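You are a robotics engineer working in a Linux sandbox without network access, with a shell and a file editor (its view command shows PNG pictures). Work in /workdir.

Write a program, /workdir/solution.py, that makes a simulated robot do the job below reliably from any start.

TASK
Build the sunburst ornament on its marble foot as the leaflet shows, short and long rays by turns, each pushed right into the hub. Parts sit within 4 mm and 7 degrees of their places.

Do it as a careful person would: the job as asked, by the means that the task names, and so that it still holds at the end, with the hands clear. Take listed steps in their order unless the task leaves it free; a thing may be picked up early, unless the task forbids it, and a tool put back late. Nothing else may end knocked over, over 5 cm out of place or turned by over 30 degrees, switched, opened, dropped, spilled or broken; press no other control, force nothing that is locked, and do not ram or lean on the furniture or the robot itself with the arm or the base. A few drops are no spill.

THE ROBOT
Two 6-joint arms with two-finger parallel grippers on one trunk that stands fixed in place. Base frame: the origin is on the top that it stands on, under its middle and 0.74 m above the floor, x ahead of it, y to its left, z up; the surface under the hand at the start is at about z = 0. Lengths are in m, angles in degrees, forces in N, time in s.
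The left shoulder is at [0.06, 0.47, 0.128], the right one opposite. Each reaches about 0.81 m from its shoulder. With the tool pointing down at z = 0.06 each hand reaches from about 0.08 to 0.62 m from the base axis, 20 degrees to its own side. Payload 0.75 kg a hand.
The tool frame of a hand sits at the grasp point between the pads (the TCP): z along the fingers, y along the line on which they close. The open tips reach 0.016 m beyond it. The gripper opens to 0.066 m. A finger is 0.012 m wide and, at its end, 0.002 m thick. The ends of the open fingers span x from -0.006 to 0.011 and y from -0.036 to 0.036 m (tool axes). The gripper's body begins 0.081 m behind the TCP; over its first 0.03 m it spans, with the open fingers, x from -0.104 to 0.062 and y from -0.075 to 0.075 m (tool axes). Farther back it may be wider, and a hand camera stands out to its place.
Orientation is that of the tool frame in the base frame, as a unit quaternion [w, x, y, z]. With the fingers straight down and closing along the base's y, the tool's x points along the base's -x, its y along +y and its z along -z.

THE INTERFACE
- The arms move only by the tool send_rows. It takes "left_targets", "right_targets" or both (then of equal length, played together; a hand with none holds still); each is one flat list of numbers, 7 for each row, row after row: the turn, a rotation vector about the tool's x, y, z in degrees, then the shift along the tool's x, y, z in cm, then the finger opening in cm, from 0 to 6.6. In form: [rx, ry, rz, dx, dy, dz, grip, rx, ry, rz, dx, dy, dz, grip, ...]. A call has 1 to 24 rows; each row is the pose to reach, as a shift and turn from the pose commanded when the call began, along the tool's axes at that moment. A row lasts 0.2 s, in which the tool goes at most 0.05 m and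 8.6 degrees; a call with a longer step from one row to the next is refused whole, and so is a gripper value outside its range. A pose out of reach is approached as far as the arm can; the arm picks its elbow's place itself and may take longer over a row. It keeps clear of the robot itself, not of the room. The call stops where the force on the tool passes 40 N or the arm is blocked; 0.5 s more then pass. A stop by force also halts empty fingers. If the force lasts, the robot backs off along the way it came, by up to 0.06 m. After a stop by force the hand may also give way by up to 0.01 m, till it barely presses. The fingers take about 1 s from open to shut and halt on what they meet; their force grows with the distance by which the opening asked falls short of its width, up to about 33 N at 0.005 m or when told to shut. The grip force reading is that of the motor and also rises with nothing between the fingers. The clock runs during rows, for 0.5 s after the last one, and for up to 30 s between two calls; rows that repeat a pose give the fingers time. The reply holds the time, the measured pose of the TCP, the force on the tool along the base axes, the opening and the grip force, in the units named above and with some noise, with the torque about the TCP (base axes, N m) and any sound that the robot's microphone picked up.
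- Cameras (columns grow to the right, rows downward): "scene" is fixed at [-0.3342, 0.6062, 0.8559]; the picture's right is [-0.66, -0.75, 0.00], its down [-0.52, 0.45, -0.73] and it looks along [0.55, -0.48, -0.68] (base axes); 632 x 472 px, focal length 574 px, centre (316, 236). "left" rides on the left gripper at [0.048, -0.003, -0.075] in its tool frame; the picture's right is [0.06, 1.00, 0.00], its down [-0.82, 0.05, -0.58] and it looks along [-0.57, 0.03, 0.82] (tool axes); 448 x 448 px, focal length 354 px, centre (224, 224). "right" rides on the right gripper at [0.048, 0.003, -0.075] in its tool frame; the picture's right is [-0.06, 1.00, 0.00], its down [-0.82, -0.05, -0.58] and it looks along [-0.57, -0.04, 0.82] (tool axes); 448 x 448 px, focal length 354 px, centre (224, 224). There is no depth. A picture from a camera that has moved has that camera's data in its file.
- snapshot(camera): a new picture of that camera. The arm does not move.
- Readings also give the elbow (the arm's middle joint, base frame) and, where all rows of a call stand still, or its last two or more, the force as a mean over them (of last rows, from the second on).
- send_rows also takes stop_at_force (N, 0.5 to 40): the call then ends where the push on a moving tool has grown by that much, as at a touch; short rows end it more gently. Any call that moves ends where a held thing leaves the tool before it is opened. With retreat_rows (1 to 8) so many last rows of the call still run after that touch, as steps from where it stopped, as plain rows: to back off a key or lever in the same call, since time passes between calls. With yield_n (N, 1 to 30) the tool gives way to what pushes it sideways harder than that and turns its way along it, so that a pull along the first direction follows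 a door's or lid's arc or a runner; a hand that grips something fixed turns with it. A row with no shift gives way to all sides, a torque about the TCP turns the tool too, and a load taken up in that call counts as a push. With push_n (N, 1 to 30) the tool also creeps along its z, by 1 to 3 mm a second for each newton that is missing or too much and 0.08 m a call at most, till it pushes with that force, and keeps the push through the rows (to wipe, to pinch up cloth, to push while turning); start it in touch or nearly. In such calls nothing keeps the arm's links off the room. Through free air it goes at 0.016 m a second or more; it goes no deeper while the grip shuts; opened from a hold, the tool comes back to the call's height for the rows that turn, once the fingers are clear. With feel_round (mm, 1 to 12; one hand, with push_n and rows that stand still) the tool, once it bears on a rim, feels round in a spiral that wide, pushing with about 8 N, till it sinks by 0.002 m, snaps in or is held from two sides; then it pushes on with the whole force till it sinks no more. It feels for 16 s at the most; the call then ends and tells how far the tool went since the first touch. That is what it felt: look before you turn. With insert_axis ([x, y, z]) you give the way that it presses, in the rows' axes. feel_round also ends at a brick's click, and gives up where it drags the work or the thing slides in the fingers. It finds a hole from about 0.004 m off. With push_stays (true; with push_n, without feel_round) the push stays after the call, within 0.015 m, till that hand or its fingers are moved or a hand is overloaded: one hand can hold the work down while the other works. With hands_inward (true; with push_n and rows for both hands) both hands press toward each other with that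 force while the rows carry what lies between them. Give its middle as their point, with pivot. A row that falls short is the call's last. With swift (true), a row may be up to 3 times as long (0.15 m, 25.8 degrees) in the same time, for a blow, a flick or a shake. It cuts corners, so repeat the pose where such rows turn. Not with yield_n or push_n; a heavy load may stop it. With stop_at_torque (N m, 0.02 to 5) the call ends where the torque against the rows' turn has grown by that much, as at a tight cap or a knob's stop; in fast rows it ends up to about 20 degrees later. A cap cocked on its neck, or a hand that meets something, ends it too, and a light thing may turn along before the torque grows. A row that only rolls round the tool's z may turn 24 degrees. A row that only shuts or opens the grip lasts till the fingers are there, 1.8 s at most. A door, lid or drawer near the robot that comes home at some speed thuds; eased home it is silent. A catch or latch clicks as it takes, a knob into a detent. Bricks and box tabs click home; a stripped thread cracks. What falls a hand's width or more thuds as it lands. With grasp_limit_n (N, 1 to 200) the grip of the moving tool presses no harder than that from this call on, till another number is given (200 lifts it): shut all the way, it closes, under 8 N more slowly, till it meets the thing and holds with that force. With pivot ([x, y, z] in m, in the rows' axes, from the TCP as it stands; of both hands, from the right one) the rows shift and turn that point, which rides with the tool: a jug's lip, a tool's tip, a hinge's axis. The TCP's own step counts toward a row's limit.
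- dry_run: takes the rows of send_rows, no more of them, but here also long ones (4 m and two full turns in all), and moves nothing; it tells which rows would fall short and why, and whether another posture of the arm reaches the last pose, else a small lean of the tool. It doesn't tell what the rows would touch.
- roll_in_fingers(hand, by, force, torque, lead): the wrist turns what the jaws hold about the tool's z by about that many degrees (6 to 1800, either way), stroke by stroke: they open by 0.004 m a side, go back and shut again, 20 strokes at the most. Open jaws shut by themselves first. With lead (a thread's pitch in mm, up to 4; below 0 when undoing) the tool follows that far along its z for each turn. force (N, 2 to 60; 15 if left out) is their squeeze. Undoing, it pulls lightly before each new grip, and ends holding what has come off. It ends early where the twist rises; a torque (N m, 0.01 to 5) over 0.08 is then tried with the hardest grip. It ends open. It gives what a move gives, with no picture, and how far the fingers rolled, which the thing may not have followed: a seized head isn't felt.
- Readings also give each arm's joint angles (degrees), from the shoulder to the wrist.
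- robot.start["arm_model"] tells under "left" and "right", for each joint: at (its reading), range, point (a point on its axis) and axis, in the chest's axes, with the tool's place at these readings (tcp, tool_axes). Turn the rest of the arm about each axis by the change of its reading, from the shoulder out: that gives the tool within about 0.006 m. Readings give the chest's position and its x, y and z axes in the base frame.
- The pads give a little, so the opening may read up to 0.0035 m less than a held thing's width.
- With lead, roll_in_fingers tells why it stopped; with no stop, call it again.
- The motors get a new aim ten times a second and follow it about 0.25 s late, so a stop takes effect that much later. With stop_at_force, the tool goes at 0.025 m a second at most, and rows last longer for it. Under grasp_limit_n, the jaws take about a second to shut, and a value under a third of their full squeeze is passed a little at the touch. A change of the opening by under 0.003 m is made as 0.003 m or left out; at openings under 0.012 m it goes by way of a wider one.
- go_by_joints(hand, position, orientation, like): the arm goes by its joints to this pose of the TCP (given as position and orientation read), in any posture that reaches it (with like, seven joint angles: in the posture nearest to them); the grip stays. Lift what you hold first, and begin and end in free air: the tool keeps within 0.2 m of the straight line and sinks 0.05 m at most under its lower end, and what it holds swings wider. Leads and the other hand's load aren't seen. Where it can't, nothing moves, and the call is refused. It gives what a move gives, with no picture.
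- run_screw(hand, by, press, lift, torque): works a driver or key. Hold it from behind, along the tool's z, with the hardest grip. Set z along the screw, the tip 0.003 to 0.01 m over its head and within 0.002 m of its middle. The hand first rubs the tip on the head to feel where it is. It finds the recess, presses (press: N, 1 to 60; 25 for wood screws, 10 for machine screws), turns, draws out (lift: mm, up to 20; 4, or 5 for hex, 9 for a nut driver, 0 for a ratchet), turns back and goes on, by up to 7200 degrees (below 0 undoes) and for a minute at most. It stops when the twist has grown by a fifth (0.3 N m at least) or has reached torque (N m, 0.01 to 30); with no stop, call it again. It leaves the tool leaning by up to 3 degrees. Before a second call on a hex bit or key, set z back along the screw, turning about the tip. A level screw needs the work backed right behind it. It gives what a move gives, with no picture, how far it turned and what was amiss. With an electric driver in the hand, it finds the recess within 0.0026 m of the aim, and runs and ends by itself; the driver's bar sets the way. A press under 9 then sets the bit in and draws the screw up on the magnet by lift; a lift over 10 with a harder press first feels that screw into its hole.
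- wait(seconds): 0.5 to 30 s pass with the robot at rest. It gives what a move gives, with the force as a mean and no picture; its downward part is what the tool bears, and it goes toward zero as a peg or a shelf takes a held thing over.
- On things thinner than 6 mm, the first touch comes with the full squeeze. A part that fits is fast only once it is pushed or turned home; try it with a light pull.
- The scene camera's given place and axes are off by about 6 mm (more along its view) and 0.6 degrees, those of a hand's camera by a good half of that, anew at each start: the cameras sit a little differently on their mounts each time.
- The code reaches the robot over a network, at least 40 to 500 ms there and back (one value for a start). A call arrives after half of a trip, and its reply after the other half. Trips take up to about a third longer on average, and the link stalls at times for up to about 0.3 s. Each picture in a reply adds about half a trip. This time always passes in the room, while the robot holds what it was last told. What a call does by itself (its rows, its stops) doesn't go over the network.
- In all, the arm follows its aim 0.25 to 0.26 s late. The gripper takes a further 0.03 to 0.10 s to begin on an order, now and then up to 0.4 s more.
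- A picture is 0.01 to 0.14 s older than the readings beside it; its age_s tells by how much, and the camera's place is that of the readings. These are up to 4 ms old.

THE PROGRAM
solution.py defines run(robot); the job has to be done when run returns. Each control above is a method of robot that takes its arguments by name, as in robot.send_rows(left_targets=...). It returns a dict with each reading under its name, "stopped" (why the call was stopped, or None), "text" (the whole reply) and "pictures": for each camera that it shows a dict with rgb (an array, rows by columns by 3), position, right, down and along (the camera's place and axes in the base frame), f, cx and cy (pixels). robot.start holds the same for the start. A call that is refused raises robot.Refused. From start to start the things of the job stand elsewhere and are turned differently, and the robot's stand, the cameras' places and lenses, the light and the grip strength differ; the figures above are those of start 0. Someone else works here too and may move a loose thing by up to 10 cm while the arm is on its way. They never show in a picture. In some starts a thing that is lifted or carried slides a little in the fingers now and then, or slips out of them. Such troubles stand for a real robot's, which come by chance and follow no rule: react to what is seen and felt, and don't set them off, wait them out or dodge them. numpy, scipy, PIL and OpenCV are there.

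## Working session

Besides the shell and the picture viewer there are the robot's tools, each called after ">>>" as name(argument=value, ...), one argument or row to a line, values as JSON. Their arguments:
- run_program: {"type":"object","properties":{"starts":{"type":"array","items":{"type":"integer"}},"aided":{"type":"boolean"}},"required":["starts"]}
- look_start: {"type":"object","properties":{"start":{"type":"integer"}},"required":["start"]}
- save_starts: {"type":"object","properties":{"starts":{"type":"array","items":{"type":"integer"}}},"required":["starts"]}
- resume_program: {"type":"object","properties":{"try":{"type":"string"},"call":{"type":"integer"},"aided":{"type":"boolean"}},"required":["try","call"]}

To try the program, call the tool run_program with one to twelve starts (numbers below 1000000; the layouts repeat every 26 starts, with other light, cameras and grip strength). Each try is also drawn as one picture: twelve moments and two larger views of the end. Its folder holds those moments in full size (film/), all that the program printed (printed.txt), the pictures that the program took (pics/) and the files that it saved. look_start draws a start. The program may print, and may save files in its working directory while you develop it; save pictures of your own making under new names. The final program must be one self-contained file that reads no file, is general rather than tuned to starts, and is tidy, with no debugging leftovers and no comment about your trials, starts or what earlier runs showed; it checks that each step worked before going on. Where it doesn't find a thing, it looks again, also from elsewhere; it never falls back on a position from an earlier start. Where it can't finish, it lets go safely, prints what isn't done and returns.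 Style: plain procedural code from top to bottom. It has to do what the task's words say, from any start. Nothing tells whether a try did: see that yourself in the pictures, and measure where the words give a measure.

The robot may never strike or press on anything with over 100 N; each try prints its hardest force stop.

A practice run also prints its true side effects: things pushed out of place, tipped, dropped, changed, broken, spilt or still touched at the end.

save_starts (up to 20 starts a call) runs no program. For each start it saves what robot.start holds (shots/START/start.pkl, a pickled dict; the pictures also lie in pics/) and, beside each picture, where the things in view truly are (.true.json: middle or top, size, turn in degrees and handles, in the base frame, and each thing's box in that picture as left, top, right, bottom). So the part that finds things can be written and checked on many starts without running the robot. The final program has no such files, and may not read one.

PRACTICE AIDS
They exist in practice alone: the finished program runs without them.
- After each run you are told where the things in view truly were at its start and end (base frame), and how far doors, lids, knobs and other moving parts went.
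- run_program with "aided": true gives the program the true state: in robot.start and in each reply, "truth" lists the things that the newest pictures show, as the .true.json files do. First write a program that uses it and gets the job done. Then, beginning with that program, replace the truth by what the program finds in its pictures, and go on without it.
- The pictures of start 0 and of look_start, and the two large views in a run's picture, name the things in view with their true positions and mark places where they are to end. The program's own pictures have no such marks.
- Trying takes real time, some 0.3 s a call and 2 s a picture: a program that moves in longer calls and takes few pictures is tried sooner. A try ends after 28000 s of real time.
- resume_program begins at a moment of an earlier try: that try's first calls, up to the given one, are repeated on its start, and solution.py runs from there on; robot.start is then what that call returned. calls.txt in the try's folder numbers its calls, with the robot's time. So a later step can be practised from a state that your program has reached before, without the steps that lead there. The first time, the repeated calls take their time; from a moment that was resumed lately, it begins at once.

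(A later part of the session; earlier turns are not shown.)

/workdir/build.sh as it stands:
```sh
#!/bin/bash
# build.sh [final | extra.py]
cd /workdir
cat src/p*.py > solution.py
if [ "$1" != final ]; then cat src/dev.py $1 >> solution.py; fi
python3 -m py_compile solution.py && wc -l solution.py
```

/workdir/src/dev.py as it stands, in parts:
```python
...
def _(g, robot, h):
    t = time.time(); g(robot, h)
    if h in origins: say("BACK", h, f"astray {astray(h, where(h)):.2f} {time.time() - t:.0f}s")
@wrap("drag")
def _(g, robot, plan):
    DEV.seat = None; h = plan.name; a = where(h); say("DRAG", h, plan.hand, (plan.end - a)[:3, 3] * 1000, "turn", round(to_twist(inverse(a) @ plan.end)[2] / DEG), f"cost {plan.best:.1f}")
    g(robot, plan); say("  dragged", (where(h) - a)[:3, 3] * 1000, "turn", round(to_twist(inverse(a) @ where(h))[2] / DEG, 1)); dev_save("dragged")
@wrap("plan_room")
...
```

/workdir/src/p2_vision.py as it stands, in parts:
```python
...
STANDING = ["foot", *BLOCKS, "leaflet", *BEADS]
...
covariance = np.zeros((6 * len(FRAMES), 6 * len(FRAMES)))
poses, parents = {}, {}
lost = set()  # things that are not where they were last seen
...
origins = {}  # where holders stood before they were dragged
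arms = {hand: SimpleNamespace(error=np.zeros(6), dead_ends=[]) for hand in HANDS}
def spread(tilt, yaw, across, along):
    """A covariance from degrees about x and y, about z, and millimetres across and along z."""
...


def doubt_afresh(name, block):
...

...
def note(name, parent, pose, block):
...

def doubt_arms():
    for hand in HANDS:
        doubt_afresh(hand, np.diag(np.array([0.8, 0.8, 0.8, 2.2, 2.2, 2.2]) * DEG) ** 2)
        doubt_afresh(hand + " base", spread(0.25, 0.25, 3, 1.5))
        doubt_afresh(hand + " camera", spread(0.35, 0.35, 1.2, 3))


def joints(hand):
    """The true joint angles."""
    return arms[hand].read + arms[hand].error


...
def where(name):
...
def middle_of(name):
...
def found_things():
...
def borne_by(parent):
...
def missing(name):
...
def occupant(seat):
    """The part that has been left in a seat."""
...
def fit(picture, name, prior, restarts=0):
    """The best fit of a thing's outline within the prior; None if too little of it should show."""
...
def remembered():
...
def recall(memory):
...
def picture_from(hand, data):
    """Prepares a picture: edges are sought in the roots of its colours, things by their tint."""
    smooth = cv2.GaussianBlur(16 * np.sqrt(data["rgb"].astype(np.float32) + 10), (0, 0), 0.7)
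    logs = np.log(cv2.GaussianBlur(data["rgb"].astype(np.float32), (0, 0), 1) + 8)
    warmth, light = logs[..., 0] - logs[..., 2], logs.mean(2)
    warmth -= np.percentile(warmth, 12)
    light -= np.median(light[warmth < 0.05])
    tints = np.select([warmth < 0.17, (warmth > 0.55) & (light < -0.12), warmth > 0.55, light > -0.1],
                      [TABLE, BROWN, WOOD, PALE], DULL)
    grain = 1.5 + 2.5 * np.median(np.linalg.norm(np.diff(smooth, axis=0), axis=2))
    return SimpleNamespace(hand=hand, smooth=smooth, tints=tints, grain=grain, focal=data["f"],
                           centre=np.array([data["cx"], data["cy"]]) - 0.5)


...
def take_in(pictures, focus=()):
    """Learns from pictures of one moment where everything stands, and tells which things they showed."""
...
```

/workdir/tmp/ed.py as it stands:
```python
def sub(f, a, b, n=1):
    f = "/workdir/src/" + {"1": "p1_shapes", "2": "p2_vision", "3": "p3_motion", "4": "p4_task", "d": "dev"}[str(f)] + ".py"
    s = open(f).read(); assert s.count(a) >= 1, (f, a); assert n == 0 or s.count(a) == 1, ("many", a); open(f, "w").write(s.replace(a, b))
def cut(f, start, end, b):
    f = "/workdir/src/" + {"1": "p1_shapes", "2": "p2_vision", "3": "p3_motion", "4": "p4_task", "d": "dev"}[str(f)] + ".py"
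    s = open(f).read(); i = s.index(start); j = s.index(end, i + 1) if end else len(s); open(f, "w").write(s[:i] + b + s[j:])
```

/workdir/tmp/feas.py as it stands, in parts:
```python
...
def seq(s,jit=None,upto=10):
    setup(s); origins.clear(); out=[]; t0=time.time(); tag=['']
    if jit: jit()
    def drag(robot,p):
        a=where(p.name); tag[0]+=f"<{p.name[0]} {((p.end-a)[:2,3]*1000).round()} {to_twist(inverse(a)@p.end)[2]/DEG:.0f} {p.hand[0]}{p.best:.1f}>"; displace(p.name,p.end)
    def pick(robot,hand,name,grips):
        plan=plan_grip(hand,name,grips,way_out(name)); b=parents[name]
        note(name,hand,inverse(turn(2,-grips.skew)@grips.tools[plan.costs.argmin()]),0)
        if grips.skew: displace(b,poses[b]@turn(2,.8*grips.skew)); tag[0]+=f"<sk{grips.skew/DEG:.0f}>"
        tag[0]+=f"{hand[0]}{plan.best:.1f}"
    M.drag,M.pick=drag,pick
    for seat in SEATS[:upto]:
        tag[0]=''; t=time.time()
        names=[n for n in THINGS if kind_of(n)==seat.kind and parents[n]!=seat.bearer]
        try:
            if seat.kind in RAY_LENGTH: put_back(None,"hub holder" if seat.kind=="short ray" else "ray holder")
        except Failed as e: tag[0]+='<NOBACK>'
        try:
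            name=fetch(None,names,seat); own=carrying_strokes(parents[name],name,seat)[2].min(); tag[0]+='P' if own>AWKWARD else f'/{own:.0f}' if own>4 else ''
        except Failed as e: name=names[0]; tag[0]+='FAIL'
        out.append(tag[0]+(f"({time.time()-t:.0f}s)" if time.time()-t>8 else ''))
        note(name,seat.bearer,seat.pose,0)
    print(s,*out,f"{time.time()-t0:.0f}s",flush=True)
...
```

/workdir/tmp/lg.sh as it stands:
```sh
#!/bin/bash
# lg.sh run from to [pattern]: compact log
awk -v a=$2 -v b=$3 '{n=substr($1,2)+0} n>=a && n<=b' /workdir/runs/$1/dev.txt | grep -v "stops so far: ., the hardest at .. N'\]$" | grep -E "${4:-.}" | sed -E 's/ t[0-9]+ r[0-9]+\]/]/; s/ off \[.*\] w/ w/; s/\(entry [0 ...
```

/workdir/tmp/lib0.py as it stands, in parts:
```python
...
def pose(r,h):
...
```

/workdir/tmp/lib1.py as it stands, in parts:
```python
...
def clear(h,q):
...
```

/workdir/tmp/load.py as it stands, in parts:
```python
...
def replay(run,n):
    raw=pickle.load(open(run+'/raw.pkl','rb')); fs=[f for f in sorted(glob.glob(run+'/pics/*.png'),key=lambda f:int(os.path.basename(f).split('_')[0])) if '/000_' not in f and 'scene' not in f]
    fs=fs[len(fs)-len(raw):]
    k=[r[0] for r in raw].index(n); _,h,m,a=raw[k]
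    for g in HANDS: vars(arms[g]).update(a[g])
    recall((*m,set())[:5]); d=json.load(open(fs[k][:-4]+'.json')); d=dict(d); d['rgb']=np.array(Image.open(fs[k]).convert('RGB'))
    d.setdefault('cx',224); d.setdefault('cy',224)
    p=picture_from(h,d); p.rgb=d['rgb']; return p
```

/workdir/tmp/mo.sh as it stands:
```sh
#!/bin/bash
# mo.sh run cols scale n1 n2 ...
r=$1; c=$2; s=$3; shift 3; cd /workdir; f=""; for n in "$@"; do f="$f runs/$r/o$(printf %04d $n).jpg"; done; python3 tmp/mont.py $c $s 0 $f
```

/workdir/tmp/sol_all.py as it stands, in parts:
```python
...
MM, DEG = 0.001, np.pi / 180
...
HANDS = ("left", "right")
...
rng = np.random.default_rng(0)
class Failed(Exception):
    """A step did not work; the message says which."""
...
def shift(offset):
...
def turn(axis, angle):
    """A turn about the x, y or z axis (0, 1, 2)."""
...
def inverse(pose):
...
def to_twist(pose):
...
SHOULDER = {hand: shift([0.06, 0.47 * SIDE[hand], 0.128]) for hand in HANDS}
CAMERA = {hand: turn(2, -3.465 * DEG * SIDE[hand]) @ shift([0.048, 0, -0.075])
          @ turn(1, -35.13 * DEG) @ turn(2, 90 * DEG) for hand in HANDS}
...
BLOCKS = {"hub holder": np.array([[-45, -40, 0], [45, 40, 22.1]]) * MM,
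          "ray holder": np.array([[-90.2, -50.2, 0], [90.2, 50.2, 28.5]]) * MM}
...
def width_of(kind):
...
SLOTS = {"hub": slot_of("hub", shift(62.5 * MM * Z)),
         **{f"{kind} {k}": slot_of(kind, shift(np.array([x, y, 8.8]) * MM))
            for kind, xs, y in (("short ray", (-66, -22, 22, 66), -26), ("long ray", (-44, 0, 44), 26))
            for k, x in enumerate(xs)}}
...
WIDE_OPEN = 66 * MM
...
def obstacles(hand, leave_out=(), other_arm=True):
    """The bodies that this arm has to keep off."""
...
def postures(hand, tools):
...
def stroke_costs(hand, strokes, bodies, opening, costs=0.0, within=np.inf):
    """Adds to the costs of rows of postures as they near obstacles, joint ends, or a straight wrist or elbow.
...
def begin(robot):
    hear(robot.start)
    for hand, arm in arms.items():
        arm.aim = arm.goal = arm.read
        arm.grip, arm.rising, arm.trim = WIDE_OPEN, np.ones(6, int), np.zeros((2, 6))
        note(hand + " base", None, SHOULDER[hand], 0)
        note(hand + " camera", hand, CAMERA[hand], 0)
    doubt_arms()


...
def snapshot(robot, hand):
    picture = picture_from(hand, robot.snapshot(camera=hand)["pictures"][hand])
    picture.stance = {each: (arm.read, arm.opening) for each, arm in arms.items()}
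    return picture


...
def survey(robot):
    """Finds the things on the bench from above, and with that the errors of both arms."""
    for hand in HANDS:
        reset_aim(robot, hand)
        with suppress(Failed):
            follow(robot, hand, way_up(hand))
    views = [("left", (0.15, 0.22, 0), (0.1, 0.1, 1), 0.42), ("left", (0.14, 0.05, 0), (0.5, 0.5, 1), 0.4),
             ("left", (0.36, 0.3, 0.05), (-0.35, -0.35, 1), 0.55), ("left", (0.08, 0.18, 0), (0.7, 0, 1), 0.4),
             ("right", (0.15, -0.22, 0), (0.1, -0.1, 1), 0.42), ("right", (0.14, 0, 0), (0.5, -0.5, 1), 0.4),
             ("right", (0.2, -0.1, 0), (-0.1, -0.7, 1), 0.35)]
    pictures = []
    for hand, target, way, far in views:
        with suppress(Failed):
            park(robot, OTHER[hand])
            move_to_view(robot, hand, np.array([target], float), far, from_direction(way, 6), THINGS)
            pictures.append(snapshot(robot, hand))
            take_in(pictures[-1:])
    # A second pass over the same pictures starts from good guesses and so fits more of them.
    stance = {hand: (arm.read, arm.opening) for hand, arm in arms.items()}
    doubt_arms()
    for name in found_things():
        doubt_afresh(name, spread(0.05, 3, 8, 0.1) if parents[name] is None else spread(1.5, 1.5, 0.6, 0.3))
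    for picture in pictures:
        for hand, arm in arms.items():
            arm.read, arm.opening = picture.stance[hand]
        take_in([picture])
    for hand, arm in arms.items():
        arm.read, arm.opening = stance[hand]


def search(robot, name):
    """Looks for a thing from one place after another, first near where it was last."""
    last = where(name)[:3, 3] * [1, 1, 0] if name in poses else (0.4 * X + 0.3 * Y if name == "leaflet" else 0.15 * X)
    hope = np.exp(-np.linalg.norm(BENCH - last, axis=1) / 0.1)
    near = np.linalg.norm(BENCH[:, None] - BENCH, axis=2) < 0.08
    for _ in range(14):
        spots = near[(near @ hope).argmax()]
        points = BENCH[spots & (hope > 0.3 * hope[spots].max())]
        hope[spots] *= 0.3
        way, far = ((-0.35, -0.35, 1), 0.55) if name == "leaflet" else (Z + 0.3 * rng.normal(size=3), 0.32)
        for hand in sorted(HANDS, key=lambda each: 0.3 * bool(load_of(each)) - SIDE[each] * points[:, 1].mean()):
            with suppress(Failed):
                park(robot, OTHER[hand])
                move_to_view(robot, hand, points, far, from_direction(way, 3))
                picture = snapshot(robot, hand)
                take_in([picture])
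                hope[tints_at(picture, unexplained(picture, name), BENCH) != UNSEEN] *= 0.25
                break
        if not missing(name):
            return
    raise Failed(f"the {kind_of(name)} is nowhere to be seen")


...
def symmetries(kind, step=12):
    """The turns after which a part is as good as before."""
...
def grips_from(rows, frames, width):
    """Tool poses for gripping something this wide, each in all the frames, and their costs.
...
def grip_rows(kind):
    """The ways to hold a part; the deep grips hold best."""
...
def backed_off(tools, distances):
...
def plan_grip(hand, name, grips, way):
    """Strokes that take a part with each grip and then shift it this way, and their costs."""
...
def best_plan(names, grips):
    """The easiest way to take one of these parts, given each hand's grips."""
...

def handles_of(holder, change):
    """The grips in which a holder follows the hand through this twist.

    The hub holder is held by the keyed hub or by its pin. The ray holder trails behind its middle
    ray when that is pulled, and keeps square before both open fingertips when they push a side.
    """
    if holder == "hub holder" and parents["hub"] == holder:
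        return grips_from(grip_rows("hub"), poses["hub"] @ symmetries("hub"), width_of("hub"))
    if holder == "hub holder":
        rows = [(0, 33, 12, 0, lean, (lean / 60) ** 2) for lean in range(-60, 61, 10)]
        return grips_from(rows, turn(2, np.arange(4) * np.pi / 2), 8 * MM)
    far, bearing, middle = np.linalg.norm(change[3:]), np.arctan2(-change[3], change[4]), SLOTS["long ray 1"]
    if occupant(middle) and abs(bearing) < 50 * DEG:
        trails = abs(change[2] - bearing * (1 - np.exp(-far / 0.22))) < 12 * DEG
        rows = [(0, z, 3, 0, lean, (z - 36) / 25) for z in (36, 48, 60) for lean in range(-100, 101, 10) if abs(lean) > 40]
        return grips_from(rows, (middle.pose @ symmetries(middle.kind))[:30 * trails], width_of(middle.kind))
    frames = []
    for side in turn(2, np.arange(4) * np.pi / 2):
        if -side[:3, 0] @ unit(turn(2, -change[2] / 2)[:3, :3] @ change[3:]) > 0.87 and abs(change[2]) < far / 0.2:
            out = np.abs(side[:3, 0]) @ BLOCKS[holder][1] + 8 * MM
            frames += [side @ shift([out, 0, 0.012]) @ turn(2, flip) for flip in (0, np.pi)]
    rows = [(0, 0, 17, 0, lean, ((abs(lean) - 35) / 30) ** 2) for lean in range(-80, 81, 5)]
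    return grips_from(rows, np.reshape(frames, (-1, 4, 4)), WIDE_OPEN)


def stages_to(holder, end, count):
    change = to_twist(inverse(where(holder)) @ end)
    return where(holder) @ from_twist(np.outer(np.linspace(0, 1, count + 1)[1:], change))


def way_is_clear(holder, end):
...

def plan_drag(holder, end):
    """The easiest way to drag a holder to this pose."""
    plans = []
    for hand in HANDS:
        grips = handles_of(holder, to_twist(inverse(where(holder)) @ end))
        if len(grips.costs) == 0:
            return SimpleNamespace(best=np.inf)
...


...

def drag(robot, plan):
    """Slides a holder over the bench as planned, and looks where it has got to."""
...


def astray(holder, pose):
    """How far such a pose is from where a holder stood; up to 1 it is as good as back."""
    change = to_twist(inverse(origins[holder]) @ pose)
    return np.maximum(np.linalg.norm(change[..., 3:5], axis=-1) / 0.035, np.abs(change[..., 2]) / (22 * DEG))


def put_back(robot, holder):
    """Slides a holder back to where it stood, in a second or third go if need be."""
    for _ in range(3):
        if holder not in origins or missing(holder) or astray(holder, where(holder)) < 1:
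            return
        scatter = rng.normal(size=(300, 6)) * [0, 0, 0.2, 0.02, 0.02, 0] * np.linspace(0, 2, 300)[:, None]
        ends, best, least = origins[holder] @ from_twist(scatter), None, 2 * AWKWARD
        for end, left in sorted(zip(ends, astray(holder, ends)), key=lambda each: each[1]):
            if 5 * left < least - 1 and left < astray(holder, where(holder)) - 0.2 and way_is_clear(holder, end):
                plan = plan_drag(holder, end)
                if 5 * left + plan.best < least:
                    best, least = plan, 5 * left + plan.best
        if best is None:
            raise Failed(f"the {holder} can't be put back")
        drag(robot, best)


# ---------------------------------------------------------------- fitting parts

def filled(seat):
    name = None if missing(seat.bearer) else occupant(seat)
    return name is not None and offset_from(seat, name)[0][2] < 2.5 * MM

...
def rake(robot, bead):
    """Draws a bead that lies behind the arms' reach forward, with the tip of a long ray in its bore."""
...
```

```bash
cd /workdir; cat tmp/final.py; for s in 51 45 28 46 34; do grep -E "FITTED (hub|short|long)|inspected" runs/030_start$s/dev.txt | sed -E 's/.*(FITTED [a-z]+ [a-z]* ?[0-9]? ?-?[0-9]|inspected).*(hub|\]) \[([^]]*)\] rot \[([^]]*)\]/\4/' | tr -s ' ' | tr '\n' '|'; echo; done
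```

```text
from load import *
import re
def final(run):
    L=open(run+'/dev.txt').read().split('\n')[-22:]; P={}; par={}
    for l in L:
        m=re.search(r'\]\s+(.+?) on (.+?) \[(.*?)\] rot \[(.*?)\]',l)
        if m: P[m[1]]=from_twist(np.r_[np.array(m[4].split(),float)*DEG,np.array(m[3].split(),float)*MM]); par[m[1]]=m[2]
    return P,par
for run in sys.argv[1:]:
    P,par=final(run)
    if par.get('hub')!='foot': continue
    H=P['hub']; H0=SEATS[2].pose; out=[]
    if H[0,0]<0: continue
    for n in RAYS:
        if par[n]!='hub': continue
        c=Z*RAY_LENGTH[kind_of(n)]/2; s=min(SEATS[3:],key=lambda s:np.linalg.norm(s.pose[:3,3]-P[n][:3,3]))
        dh=carry(P[n],c[None])[0]-carry(s.pose,c[None])[0]; df=carry(H@P[n],c[None])[0]-carry(H0@s.pose,c[None])[0]
        out.append((s.socket,f"{s.socket}:{np.linalg.norm(dh)*1000:.1f}/{np.linalg.norm(df)*1000:.1f}/{np.degrees(np.arccos((H@P[n])[:3,2]@s.pose[:3,2])):.0f}d"))
    d=to_twist(inverse(H0)@H)
    print(run.split('/')[-1][4:].ljust(8),'hub',(d[3:]*1000).round(1),(d[:3]/DEG).round(1),*[o[1] for o in sorted(out)])
 0.05 4.42 -0.02|-1.24 0.99 0.71|-0.75 1.11 0.19|-0.55 1.15 -0.05|-0.38 -0.21 -0.45|0.07 2.46 0.04|-0.27 0.08 -0.16|-0.03 -0.88 0.07|-1.36 -1.41 -0.25|
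 0.16 -0.85 -0.12| 0.15 1.02 -0.06| 0.07 -0.5 -0.37|-0.31 1.22 -0.24|-0.13 -0.5 0.54|-0.15 2.84 0.03| 0.05 -0.82 -0.08|-0.02 -0.86 0.14|-0.1 -1.18 0.05|
-0.25 0.69 -0.03|-0.16 0.99 0.04| 0.07 -0.38 -0.26| 0.07 0.93 -0.11|-0.09 0.99 0.25|-0.11 2.54 0.34|-0.03 0.83 0.01| 0.15 -0.82 -0. |-0.1 -0.92 -0.24|
0.03 0.88 0.17| 0.13 1.05 -0.12| 0.01 0.81 -0.03|-0.34 1.12 0.42|-0.11 -1.07 -0.7 |-0.37 2.62 -0.13|-0.1 -0.97 -0. |-0.15 -1.03 -0.19|-0.58 -1.27 -0.3 |
-0. -0.45 0.01| 0.05 -0.03 0.04|0.27 0.99 0.16|-0.13 1.06 -0.09|-0.31 -0.85 0.25|0.2 2.79 0.2 |-0. -1.01 0.02| 0.19 -0.8 0.04|-0.09 -1.09 -0.19|
```

```bash
cd /workdir; tmp/mo.sh 030_start48 4 0.42 9 12 19 23 26 30 51 55; grep -E "pic (9|12|19|23|26|30) " runs/030_start48/dev.txt | cut -c1-420
```

```text
[9 t19 r18] pic 9 left foot:0.70/8 <discover foot 0.70> hubH:0.82/2 hub:0.56/0 hubH:0.52/3 hub:0.12/2 <discover hub holder 0.69> <discover ray holder 0.00> <discover leaflet 0.00> <discover large bead 0.00> smallbead:0.51/0 <discover small bead 0.51> hub:0.56/0
[12 t24 r25] pic 12 left foot:0.79/3 hubH:0.79/4 rH:0.80/0 sr0:0.60/2 sr1:0.51/2 sr2:0.47/1 rH:0.73/1 lr0:0.41/6 lr1:0.29/9 lr2:0.28/10 <discover ray holder 0.55> <discover leaflet 0.00> <discover large bead 0.00> smallbead:0.45/4 hub:0.59/1 sr0:0.65/2 sr1:0.51/2 sr2:0.48/1
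[19 t39 r40] pic 19 left foot:0.81/4 hubH:0.78/1 largebead:0.55/0 <discover large bead 0.49> smallbead:0.41/0 hub:0.59/0
[23 t47 r48] pic 23 right rH:0.73/6 sr0:0.34/2 sr1:0.21/7 sr2:0.22/5 lr0:0.28/6 lr1:0.24/2
[26 t50 r62] pic 26 right foot:0.41/22 hubH:0.06/2 largebead:0.13/1 largebead:0.24/1 largebead:0.23/1 largebead:0.25/1 largebead:0.27/2 <discover large bead 0.00> hub:0.32/0 lr0:0.51/3
[30 t60 r91] pic 30 right foot:0.28/7 hubH:0.28/16 rH:0.39/10 leaflet:0.63/1 largebead:0.22/2 largebead:0.23/2 largebead:0.28/1 largebead:0.25/5 <discover large bead 0.00> hub:0.09/2 sr0:0.38/9 lr0:0.23/12 foot:0.38/7 hubH:0.32/8 rH:0.39/12 leaflet:0.65/1 largebead:0.16/3 largebead:0.17/1 largebead:0.25/5 largebead:0.10/4 <discover large bead 0.00> hub:0.18/18 sr0:0.53/4 lr0:0.21/10
```

View /workdir/tmp/m.png

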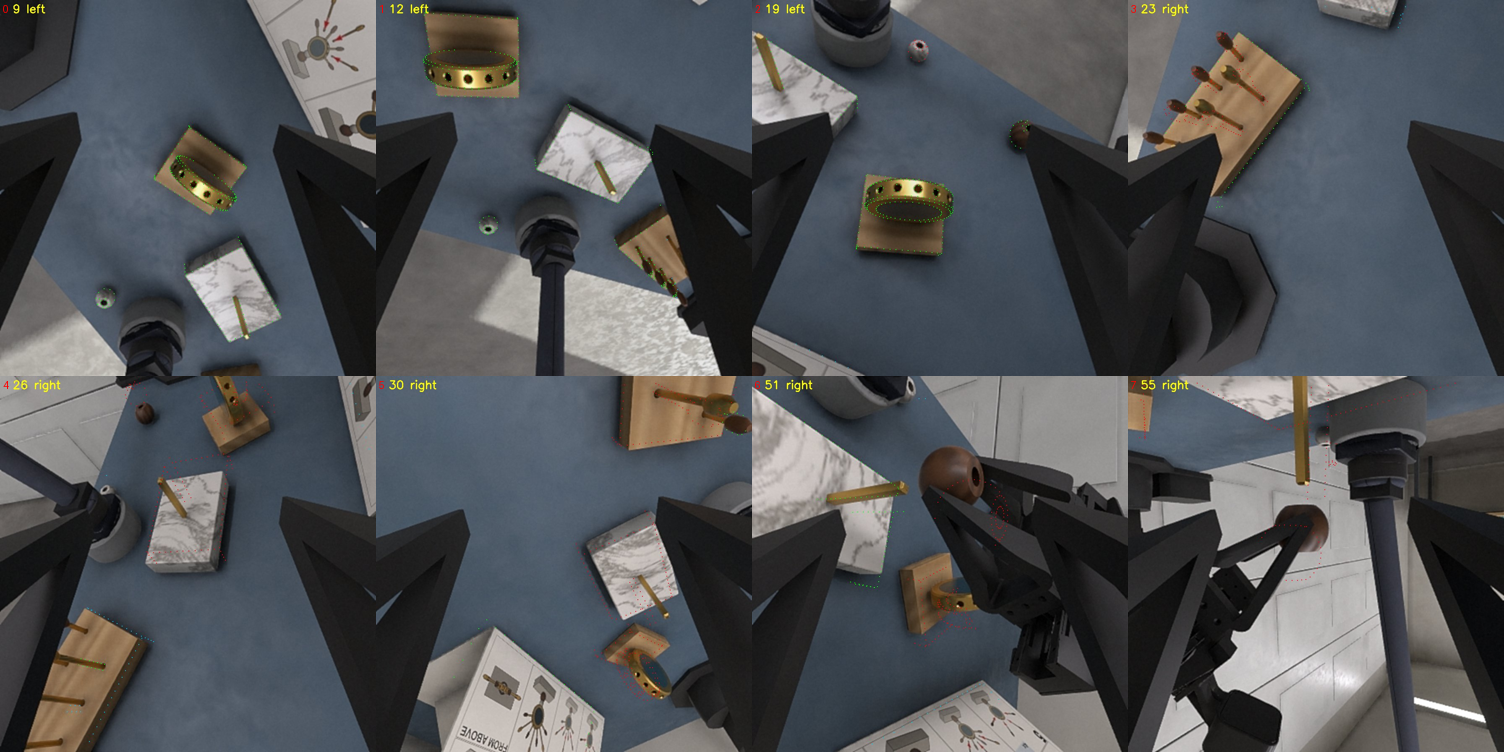

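```bash
cd /workdir/tmp && cat > e.py <<'EOF'
from ed import *
cut(4, "    # A second pass over the same pictures", "def search(robot, name):", '''    calibrate(pictures)


''')
sub(2, '''def doubt_arms():
''', '''def forget_errors(hand):
    arms[hand].error = np.zeros(6)
    note(hand + " base", None, SHOULDER[hand], 0)
    note(hand + " camera", hand, CAMERA[hand], 0)


def doubt_arms():
''')
sub(3, '''        note(hand + " base", None, SHOULDER[hand], 0)
        note(hand + " camera", hand, CAMERA[hand], 0)
''', '''        forget_errors(hand)
''')
sub(3, '''    picture = picture_from(hand, robot.snapshot(camera=hand)["pictures"][hand])
    picture.stance = {each: (arm.read, arm.opening) for each, arm in arms.items()}
    return picture
''', '''    return picture_from(hand, robot.snapshot(camera=hand)["pictures"][hand])
''')
sub(2, '''    return SimpleNamespace(hand=hand, smooth=smooth,''', '''    return SimpleNamespace(hand=hand, stance=stance(), smooth=smooth,''')
sub(2, '''def joints(hand):''', '''def stance():
    return {hand: (arm.read, arm.opening) for hand, arm in arms.items()}


def assume(readings):
    for hand, arm in arms.items():
        arm.read, arm.opening = readings[hand]


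def joints(hand):''')
open('/workdir/src/p2_vision.py', 'a').write('''

def refit(pictures):
    """Fits the pictures afresh, in this order, and tells for each hand how well its pictures then agree."""
    doubt_arms()
    for name in found_things():
        doubt_afresh(name, spread(0.05, 3, 8, 0.1) if parents[name] is None else spread(1.5, 1.5, 0.6, 0.3))
    for picture in pictures:
        assume(picture.stance)
        take_in([picture])
    shares = {hand: [] for hand in HANDS}
    for picture in pictures:
        assume(picture.stance)
        fits = [fit(picture, name, spread(0.1, 0.1, 0.4, 0.4)) for name in ("foot", *BLOCKS) if not missing(name)]
        shares[picture.hand] += [one.support for one in fits if one]
    return {hand: np.mean(shares[hand] or 0) for hand in HANDS}


def calibrate(pictures):
    """Goes over the same pictures again. A first fit on a wrong edge spoils the rest, so other orders are tried."""
    now, best, most = stance(), None, -1
    for _ in range(8):
        agreement = refit(pictures)
        if sum(agreement.values()) > most:
            best, most = remembered(), sum(agreement.values())
        worse = min(HANDS, key=agreement.get)
        if agreement[worse] > 0.62:
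            break
        forget_errors(worse)
        pictures = sorted(pictures, key=lambda picture: (picture.hand == worse, rng.random()))
    recall(best)
    assume(now)
''')
EOF
python3 e.py && cat > t35.py <<'EOF'
from load import *
import re
_r=M.refit; LOG=[]
def refit(p):
    a=_r(p); LOG.append('%.2f/%.2f'%(a['left'],a['right'])); return a
M.refit=refit
def test(run,shuffle=0):
    raw=pickle.load(open(run+'/raw.pkl','rb')); txt=open(run+'/dev.txt').read()
    n=int(re.search(r'\[(\d+) t[^\n]*CHECKPOINT survey',txt)[1]); pics=[replay(run,r[0]) for r in raw if r[0]<=n]
    _,_,m,a=raw[-1]; ref=m[3]
    poses.clear(); parents.clear(); lost.clear(); covariance[:]=0
    for h in HANDS: forget_errors(h)
    doubt_arms(); LOG.clear(); t=time.time()
    if shuffle: pics=[pics[k] for k in np.random.default_rng(shuffle).permutation(len(pics))]
    for p in pics: assume(p.stance); take_in([p])
    calibrate(pics)
    print(run.split('/')[-1],shuffle,LOG,'err',[np.abs((arms[h].error-r)/DEG).max().round(1).item() for h,r in zip(HANDS,ref)],'missing',[n for n in STANDING if missing(n)],f'{time.time()-t:.0f}s',flush=True)
sh=int(sys.argv[1])
for run in sys.argv[2:]: test(run,sh)
EOF
export OMP_NUM_THREADS=1 OPENBLAS_NUM_THREADS=1; python3 -c "import load"; (timeout 570 python3 t35.py 0 ../runs/030_start* ../runs/027_start* > /tmp/f1.txt 2>&1 & timeout 570 python3 t35.py 0 ../runs/024_start* > /tmp/f2.txt 2>&1; wait; cat /tmp/f1.txt /tmp/f2.txt)
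```

```text
030_start28 0 ['0.78/0.86'] err [0.1, 0.2] missing [] 21s
030_start34 0 ['0.76/0.72'] err [0.8, 1.0] missing [] 15s
030_start45 0 ['0.81/0.80'] err [0.6, 0.2] missing [] 13s
030_start46 0 ['0.85/0.87'] err [0.3, 0.2] missing [] 15s
030_start48 0 ['0.76/0.21', '0.76/0.78'] err [0.9, 3.3] missing [] 27s
030_start51 0 ['0.76/0.78'] err [0.2, 1.0] missing [] 13s
027_start19 0 ['0.71/0.80'] err [0.4, 0.3] missing [] 14s
027_start22 0 ['0.79/0.13', '0.78/0.75'] err [0.8, 1.3] missing [] 18s
027_start25 0 ['0.81/0.68'] err [0.1, 0.2] missing [] 11s
027_start4 0 ['0.75/0.85'] err [0.3, 0.2] missing [] 13s
024_start11 0 ['0.80/0.84'] err [0.8, 0.4] missing [] 18s
024_start13 0 ['0.79/0.79'] err [0.3, 0.2] missing [] 13s
024_start14 0 ['0.71/0.81'] err [0.3, 0.4] missing ['small bead'] 16s
024_start18 0 ['0.83/0.82'] err [0.4, 0.5] missing [] 13s
024_start19 0 ['0.71/0.83'] err [0.3, 0.5] missing [] 19s
024_start20 0 ['0.84/0.78'] err [0.6, 0.7] missing [] 14s
024_start22 0 ['0.79/0.79'] err [0.3, 0.2] missing [] 11s
024_start25 0 ['0.82/0.71'] err [0.2, 1.1] missing [] 12s
024_start3 0 ['0.72/0.75'] err [0.2, 0.3] missing [] 17s
024_start4 0 ['0.73/0.90'] err [0.4, 0.3] missing [] 13s
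024_start7 0 ['0.83/0.84'] err [0.1, 0.1] missing [] 12s
024_start8 0 ['0.79/0.75'] err [0.1, 0.5] missing [] 15s
```

```bash
cd /workdir/tmp; export OMP_NUM_THREADS=1 OPENBLAS_NUM_THREADS=1; (timeout 570 python3 t35.py 1 ../runs/030_start* ../runs/027_start* ../runs/024_start* > /tmp/f1.txt 2>&1 & timeout 570 python3 t35.py 2 ../runs/030_start* ../runs/027_start* ../runs/024_start* > /tmp/f2.txt 2>&1; wait; cat /tmp/f1.txt /tmp/f2.txt | awk '{ if (NF>9 || $0 ~ /[1-9]\.[0-9]\]|\[[1-9]\.[0-9],/ || $0 !~ /missing \[\]/) print }'; cat /tmp/f1.txt /tmp/f2.txt | wc -l); cd ..;  W=170 tmp/lg.sh 030_start34 320 340 | head -30
```

```text
030_start48 1 ['0.76/0.79'] err [1.2, 3.2] missing [] 11s
030_start51 1 ['0.76/0.79'] err [0.5, 1.0] missing [] 12s
024_start14 1 ['0.71/0.82'] err [0.3, 0.4] missing ['small bead'] 14s
024_start25 1 ['0.82/0.71'] err [0.1, 1.1] missing [] 11s
030_start48 2 ['0.77/0.79'] err [1.1, 3.2] missing [] 10s
030_start51 2 ['0.76/0.78'] err [0.3, 1.1] missing [] 12s
024_start14 2 ['0.71/0.82'] err [0.3, 0.4] missing ['small bead'] 15s
024_start25 2 ['0.82/0.71'] err [0.1, 1.1] missing [] 10s
44
[320] pic 319 left sr2:0.63/1 sr2:0.64/1 sr2:0.63/1 sr2:0.62/1 sr2:0.46/2
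[320] pic 320 right foot:0.75/3 foot:0.79/1 hub:0.68/4 hub:0.69/2 hub:0.68/2 sr0:0.60/6 sr1:0.79/2 sr2:0.66/8 sr2:0.66/7 sr2:0.64/2 sr2:0.64/1 sr2:0.54/6 sr3:0.74/7
[320] seen [0.67 0.02 0.12] tilt 3.7 +-0.47
[320] FITTED short ray 2 -3 [0.67 0.02 0.12] True hub [ -0.73 0.35 125.52] rot [-0.31 -0.85 0.25]
[320] CHECKPOINT fitted short ray 2
[320] DRAG ray holder right [-236.78 -23.28 -0.13] turn 4 cost 3.3
[322] go approach right [25. 29. 94. 33. 89. 39.] cost 3.6 best 3.6 of 14
[323] pic 323 right 
[323] CONFIRM ray holder
[325] go move_to_view right [ 37. 29. 75. 28. 111. 44.] cost 1.0 best 1.0 of 88
[326] pic 326 right lr0:0.68/1 lr1:0.63/3 lr2:0.65/2
[328] go approach right [25. 29. 94. 33. 89. 39.] cost 3.5 best 3.5 of 14
[329] pic 329 right 
[331] creep 2 calls; miss [ 0.09 -0.67 -0.14] rot [ 0.23 -0.12 -0.11]
[332] pic 332 right 
[335] grip right 96 -> 65.9 mm 0.1 N
[336] CONFIRM ray holder
[338] go move_to_view right [ 48. -23. 149. 49. 74. 9.] cost 1.5 best 1.5 of 54
[339] pic 339 right <discover ray holder 0.00>
[339] TROUBLE Failed('the ray holder is not where it was') lost {'ray holder'}
[339] CHECKPOINT recovered
[339] SEARCH ray holder
```

```bash
cd /workdir/tmp && cat > e.py <<'EOF'
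from ed import *
cut(4, "def handles_of(holder, change):", "def stages_to", '''def angle_between(first, second):
    return np.arctan2(np.cross(first, second)[2], first @ second)


def keyed_slides(offset, yaws):
    """Grips and moves (own axes) that slide the hub holder: held by the hub or its pin, it takes any yaw."""
    if parents["hub"] == "hub holder":
        grips = grips_from(grip_rows("hub"), poses["hub"] @ symmetries("hub"), width_of("hub"))
    else:
        rows = [(0, 33, 12, 0, lean, (lean / 60) ** 2) for lean in range(-60, 61, 10)]
        grips = grips_from(rows, turn(2, np.arange(4) * np.pi / 2), 8 * MM)
    return [(grips, shift(offset) @ turn(2, yaw)) for yaw in yaws]


def free_slides(offset):
    """The same for the ray holder: it swivels about a long ray like a trailer, or arcs before two fingertips."""
    far, slides = np.linalg.norm(offset), []
    rows = [(0, z, 3, 0, lean, (z - 36) / 25) for z in (36, 48, 60) for lean in range(-100, 101, 10) if abs(lean) > 40]
    for slot in (slot for slot in SLOTS.values() if slot.kind == "long ray" and occupant(slot)):
        hitch = slot.pose[:3, 3] * [1, 1, 0]
        bearing, fading = angle_between(hitch, offset), far * np.linalg.norm(hitch) / (0.08 ** 2 + hitch @ hitch)
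        yaw = bearing - 2 * np.arctan(np.tan(bearing / 2) * np.exp(-fading))
        if far < 0.14 or abs(bearing) < np.pi / 2:
            grips = grips_from(rows, slot.pose @ symmetries(slot.kind), width_of(slot.kind))
            slides.append((grips, shift(offset + hitch) @ turn(2, yaw) @ shift(-hitch)))
    rows = [(0, 0, 17, 0, lean, ((abs(lean) - 35) / 30) ** 2 - 2) for lean in range(-80, 81, 5)]
    for side in turn(2, np.arange(4) * np.pi / 2):
        yaw = 2 * angle_between(-side[:3, 0], offset)
        if abs(yaw) < min(far / 0.3, 0.4):
            out = np.abs(side[:3, 0]) @ BLOCKS["ray holder"][1] + 8 * MM
            grips = grips_from(rows, side @ shift([out, 0, 0.012]) @ turn(2, np.array([0, np.pi])), WIDE_OPEN)
            slides.append((grips, shift(offset) @ turn(2, yaw)))
    return slides


def slides_of(holder, offset, yaws):
    """The grips that slide a holder by about this offset (own axes) past everything, each with its end pose."""
    slides = keyed_slides(offset, yaws) if holder == "hub holder" else free_slides(offset)
    return [(grips, where(holder) @ move) for grips, move in slides
            if abs(to_twist(move)[2]) < 0.7 and way_is_clear(holder, where(holder) @ move)]


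''')
cut(4, "def plan_drag(holder, end):", "def drag(robot, plan):", '''def plan_drag(holder, grips, end):
    """The easiest way to slide a holder to this pose with one of these grips."""
    plans, tools = [], stages_to(holder, end, 3) @ grips.tools[:, None]
    for hand in HANDS:
        strokes = postures(hand, np.concatenate([tools, backed_off(tools[:, -1], [0.04])], 1))
        costs = stroke_costs(hand, strokes, obstacles(hand, [holder, *borne_by(holder)], False), grips.opening)
        plans.append(plan_grip(hand, holder, SimpleNamespace(**vars(grips) | {"costs": grips.costs + costs}), 0 * Z))
    plan = min(plans, key=lambda each: each.best)
    plan.end = end
    return plan


def plan_room(names, grips, least):
    """The drag that best frees all these parts, if it and the hardest grip after it cost less than the least."""
    best = None
    for holder in BLOCKS:
        if missing(holder) or np.linalg.norm(middle_of(holder) - middle_of(names[0])) > 0.3:
            continue
        start = poses[holder]
        for far, way in product(np.arange(0.04, 0.3, 0.04), turn(2, np.arange(0, 360, 20) * DEG)[:, :3, 1]):
            for handles, end in slides_of(holder, far * way, np.radians([0, -20, 20])):
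                effort = 2 + far / 0.08 + abs(angle_between(start[:3, 0], end[:3, 0])) / 0.3
                effort += abs(way[0]) * far / 0.06 * (holder == "ray holder")
                poses[holder], after = end, 0
                for name in names:
                    after = max(after, best_plan([name], grips).best if effort + after < least - 2 else np.inf)
                poses[holder] = start
                plan = plan_drag(holder, handles, end) if effort + after < least else None
                if plan and effort + after + plan.best / 2 < least:
                    best, least = plan, effort + after + plan.best / 2
    return best


''')
cut(4, "def astray(holder, pose):", "# ---------------------------------------------------------------- fitting parts", '''def astray(holder, pose):
    """How far such a pose is off and turned from where a holder stood; up to 1 each it is as good as back."""
    change = to_twist(inverse(origins[holder]) @ pose)
    return np.array([np.linalg.norm(change[3:5]) / 0.035, abs(change[2]) / (22 * DEG)])


def put_back(robot, holder):
    """Slides a holder back to where it stood, in several goes if need be."""
    for _ in range(6):
        if holder not in origins or missing(holder) or astray(holder, where(holder)).max() < 1:
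            return
        home, now = to_twist(inverse(where(holder)) @ origins[holder]), astray(holder, where(holder)).sum()
        shares = rng.choice([1, min(0.11 / np.linalg.norm(home[3:]), 1)], (150, 1))
        offsets = (shares * home[3:] + rng.normal(size=(150, 3)) * np.linspace(0, 0.03, 150)[:, None]) * [1, 1, 0]
        slides = [each for offset in offsets for each in slides_of(holder, offset, home[2:3])]
        best, least = None, np.inf
        for handles, end in sorted(slides, key=lambda each: astray(holder, each[1]).sum()):
            left = astray(holder, end).sum()
            plan = plan_drag(holder, handles, end) if left < min(now - 0.2, least / 3 - 0.3) else None
            if plan and 3 * left + plan.best < least:
                best, least = plan, 3 * left + plan.best
        if best is None:
            break
        drag(robot, best)
    raise Failed(f"the {holder} can't be put back")


''')
sub('d', "{astray(h, where(h)):.2f}", "{astray(h, where(h))}")
sub('d', '''f"cost {plan.best:.1f}")
    g(robot, plan)''', '''f"cost {plan.best:.1f} open {plan.grips.opening*1000:.0f} at {plan.grips.tools[plan.costs.argmin()][:3, 3] * 1000}")
    g(robot, plan)''')
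s=open('feas.py').read()
s=s.replace("{p.hand[0]}{p.best:.1f}>","{p.hand[0]}{p.best:.1f} {p.grips.opening*1000:.0f}@{p.grips.tools[p.costs.argmin()][0,3]*1000:.0f}>").replace("M.drag,M.pick=drag,pick","M.drag,M.pick=drag,pick\n    def rake(robot,b): tag[0]+='<RAKE>'; poses[b]=shift(0.06*X)@poses[b]\n    M.rake=rake; M.confirm=lambda *a:None")
open('feas.py','w').write(s)
EOF
python3 e.py && cd .. && ./build.sh && cd tmp && export OMP_NUM_THREADS=1 OPENBLAS_NUM_THREADS=1; python3 -c "import load"; (timeout 570 python3 feas.py 8 19 25 2 > /tmp/f1.txt 2>&1 & timeout 570 python3 feas.py 22 20 14 0 > /tmp/f2.txt 2>&1; wait; cat /tmp/f1.txt /tmp/f2.txt)
```

```text
2396 solution.py
8 l5.2 l4.5 r5.4 r2.8 <r [195.   9.] 20 r1.3 29@0>r2.7(39s) r1.4 l3.9 <r [-128.  -26.] -17 r1.3 29@0><r [-67.  16.] -6 r1.3 29@-1>r1.6(10s) r7.3 r1.8 63s
19 l5.2 l4.6 r4.7 r5.4 <r [239. -21.] 0 r1.3 29@0>l1.9(35s) r1.4 l4.0 <r [-239.   21.] 0 r1.3 66@0>r1.7 r7.3 r2.1 53s
25 r5.1 <h [77. 23.] 0 l2.2 34@-3>l7.0(50s) l4.6 <h [-77. -23.] 0 l3.3 24@0>r2.8 <r [200.  10.] 0 r1.3 29@0>l1.7(42s) r1.4 l4.0 <r [-200.  -10.] -0 r1.4 66@0>r1.5 r7.2 r1.7 109s
2 l4.9 l4.4 <sk24>l5.6 r1.7 l4.2 r5.3 <r [200.  10.] 0 r1.6 29@0>l2.1(32s) <r [-200.  -10.] 0 r1.9 66@0>r1.5 l4.8 r2.5 51s
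22 l5.1 <RAKE>l6.0(46s) r3.7 r3.1 <r [199.  -5.] 10 r1.3 29@0>r2.7(37s) r1.4 l3.2 <r [-199.    5.] 17 r1.3 66@0><NOBACK>r1.5 <NOBACK>r7.4 <NOBACK>r1.8 101s
20 l5.2 l4.4 l4.1 r2.0 <r [153. -47.] 0 r1.2 29@1>l2.3(51s) r1.4 l3.0 <r [-153.   47.] -0 r1.3 66@0>r1.5 r7.2 r1.7 72s
14 r5.1 <h [ 36. -18.] 0 l1.6 34@-5>l4.8(64s) l4.0 <h [-36.  18.] 0 l2.5 24@-5>r1.9 <r [192.  55.] 0 r2.8 29@0>l1.9(44s) r1.4 l3.5 <r [-180.  -52.] 0 r2.0 66@0>r1.4 r7.4 r1.7 128s
0 r5.1 <h [119.  17.] 0 l1.7 34@-7>l5.3(45s) l3.7 <h [-119.  -17.] 0 l3.3 24@-9>r1.4 r2.7 r1.4 l3.7 r1.4 l3.9 r1.7 66s
```

```bash
cd /workdir/tmp && cat > e.py <<'EOF'
from ed import *
sub(4, '''        home, now = to_twist(inverse(where(holder)) @ origins[holder]), astray(holder, where(holder)).sum()
''', '''        home, now = to_twist(inverse(where(holder)) @ origins[holder]), still_to_do(where(holder))
''')
sub(4, '''        for handles, end in sorted(slides, key=lambda each: astray(holder, each[1]).sum()):
            left = astray(holder, end).sum()
''', '''        for handles, end in sorted(slides, key=lambda each: still_to_do(each[1])):
            left = still_to_do(end)
''')
sub(4, '''in several goes if need be."""
''', '''in several goes if need be."""
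    def still_to_do(pose):
        off, turned = astray(holder, pose)
        return off + 3 * turned ** 2

''')
EOF
python3 e.py; cd ..; for s in 51 45 46 34; do W=170 tmp/lg.sh 030_start$s 28 60 "PICK|go |in hand|PASS|dry" | head -5; done; grep -c "PASS large" runs/02[47]*/dev.txt | grep -v ":0"
```

```text
[28] PICK large bead right skew 0
[31] go approach right [ 47. 16. 105. 29. 55. 91.] cost 5.4 best 5.4 of 1108
[37] in hand pad [ 0.89 0.21 -4.13] lean 24 roll -5 w 36.1
[37] PASS large bead right
[40] go hold_out right [ 41. 33. 106. 120. 101. -67.] cost 8.7 best 8.7 of 12
[28] go move_to_view right [ 24. -25. 136. 57. 75. 42.] cost 1.0 best 1.0 of 148
[29] PICK large bead left skew 0
[31] dry: left hand would fall short: row 14 (row 14: the arm would meet the robot's body; short by 0.007 m and 0.0 degrees; another posture of the arm reaches the last p
[32] dry: left hand would fall short: row 23 (row 23: the arm would meet the robot's body; short by 0.01 m and 0.0 degrees; another posture of the arm reaches the last po
[35] go approach left [-60. 0. 140. -31. 73. -30.] cost 5.6 best 5.5 of 91
[29] go move_to_view right [ 16. -35. 132. 54. 86. 51.] cost 1.1 best 1.1 of 148
[30] PICK large bead left skew 0
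[33] go approach left [-52. 29. 89. -24. 89. -37.] cost 5.5 best 5.5 of 402
[41] in hand pad [ 2.42 -1.97 -6.26] lean 38 roll 5 w 36.0
[41] PASS large bead left
[28] go move_to_view right [ 15. -36. 141. 59. 80. 47.] cost 0.6 best 0.6 of 143
[29] PICK large bead left skew 0
[31] dry: left hand would fall short: row 20, 21 (row 20: the arm would meet the robot's body; short by 0.014 m and 3.0 degrees; another posture of the arm reaches the la
[32] dry: left hand would fall short: row 23, 24 (row 23: the arm would meet the robot's body; short by 0.032 m and 0.0 degrees; no clear posture reaches the last pose fr
[36] go approach left [-67. -6. 142. -28. 71. 145.] cost 6.4 best 5.6 of 48
runs/024_start18/dev.txt:1
runs/024_start4/dev.txt:1
runs/024_start7/dev.txt:1
```

```bash
cd /workdir && cat build.sh && wc -l src/*.py && ls
```

```text
#!/bin/bash
# build.sh [final | extra.py]
cd /workdir
cat src/p*.py > solution.py
if [ "$1" != final ]; then cat src/dev.py $1 >> solution.py; fi
python3 -m py_compile solution.py && wc -l solution.py
   165 src/dev.py
   402 src/p1_shapes.py
   673 src/p2_vision.py
   378 src/p3_motion.py
   782 src/p4_task.py
  2400 total
__pycache__
build.sh
pics
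runs
shots
solution.py
src
src_019
src_022
src_024
src_027
start0
tmp
```

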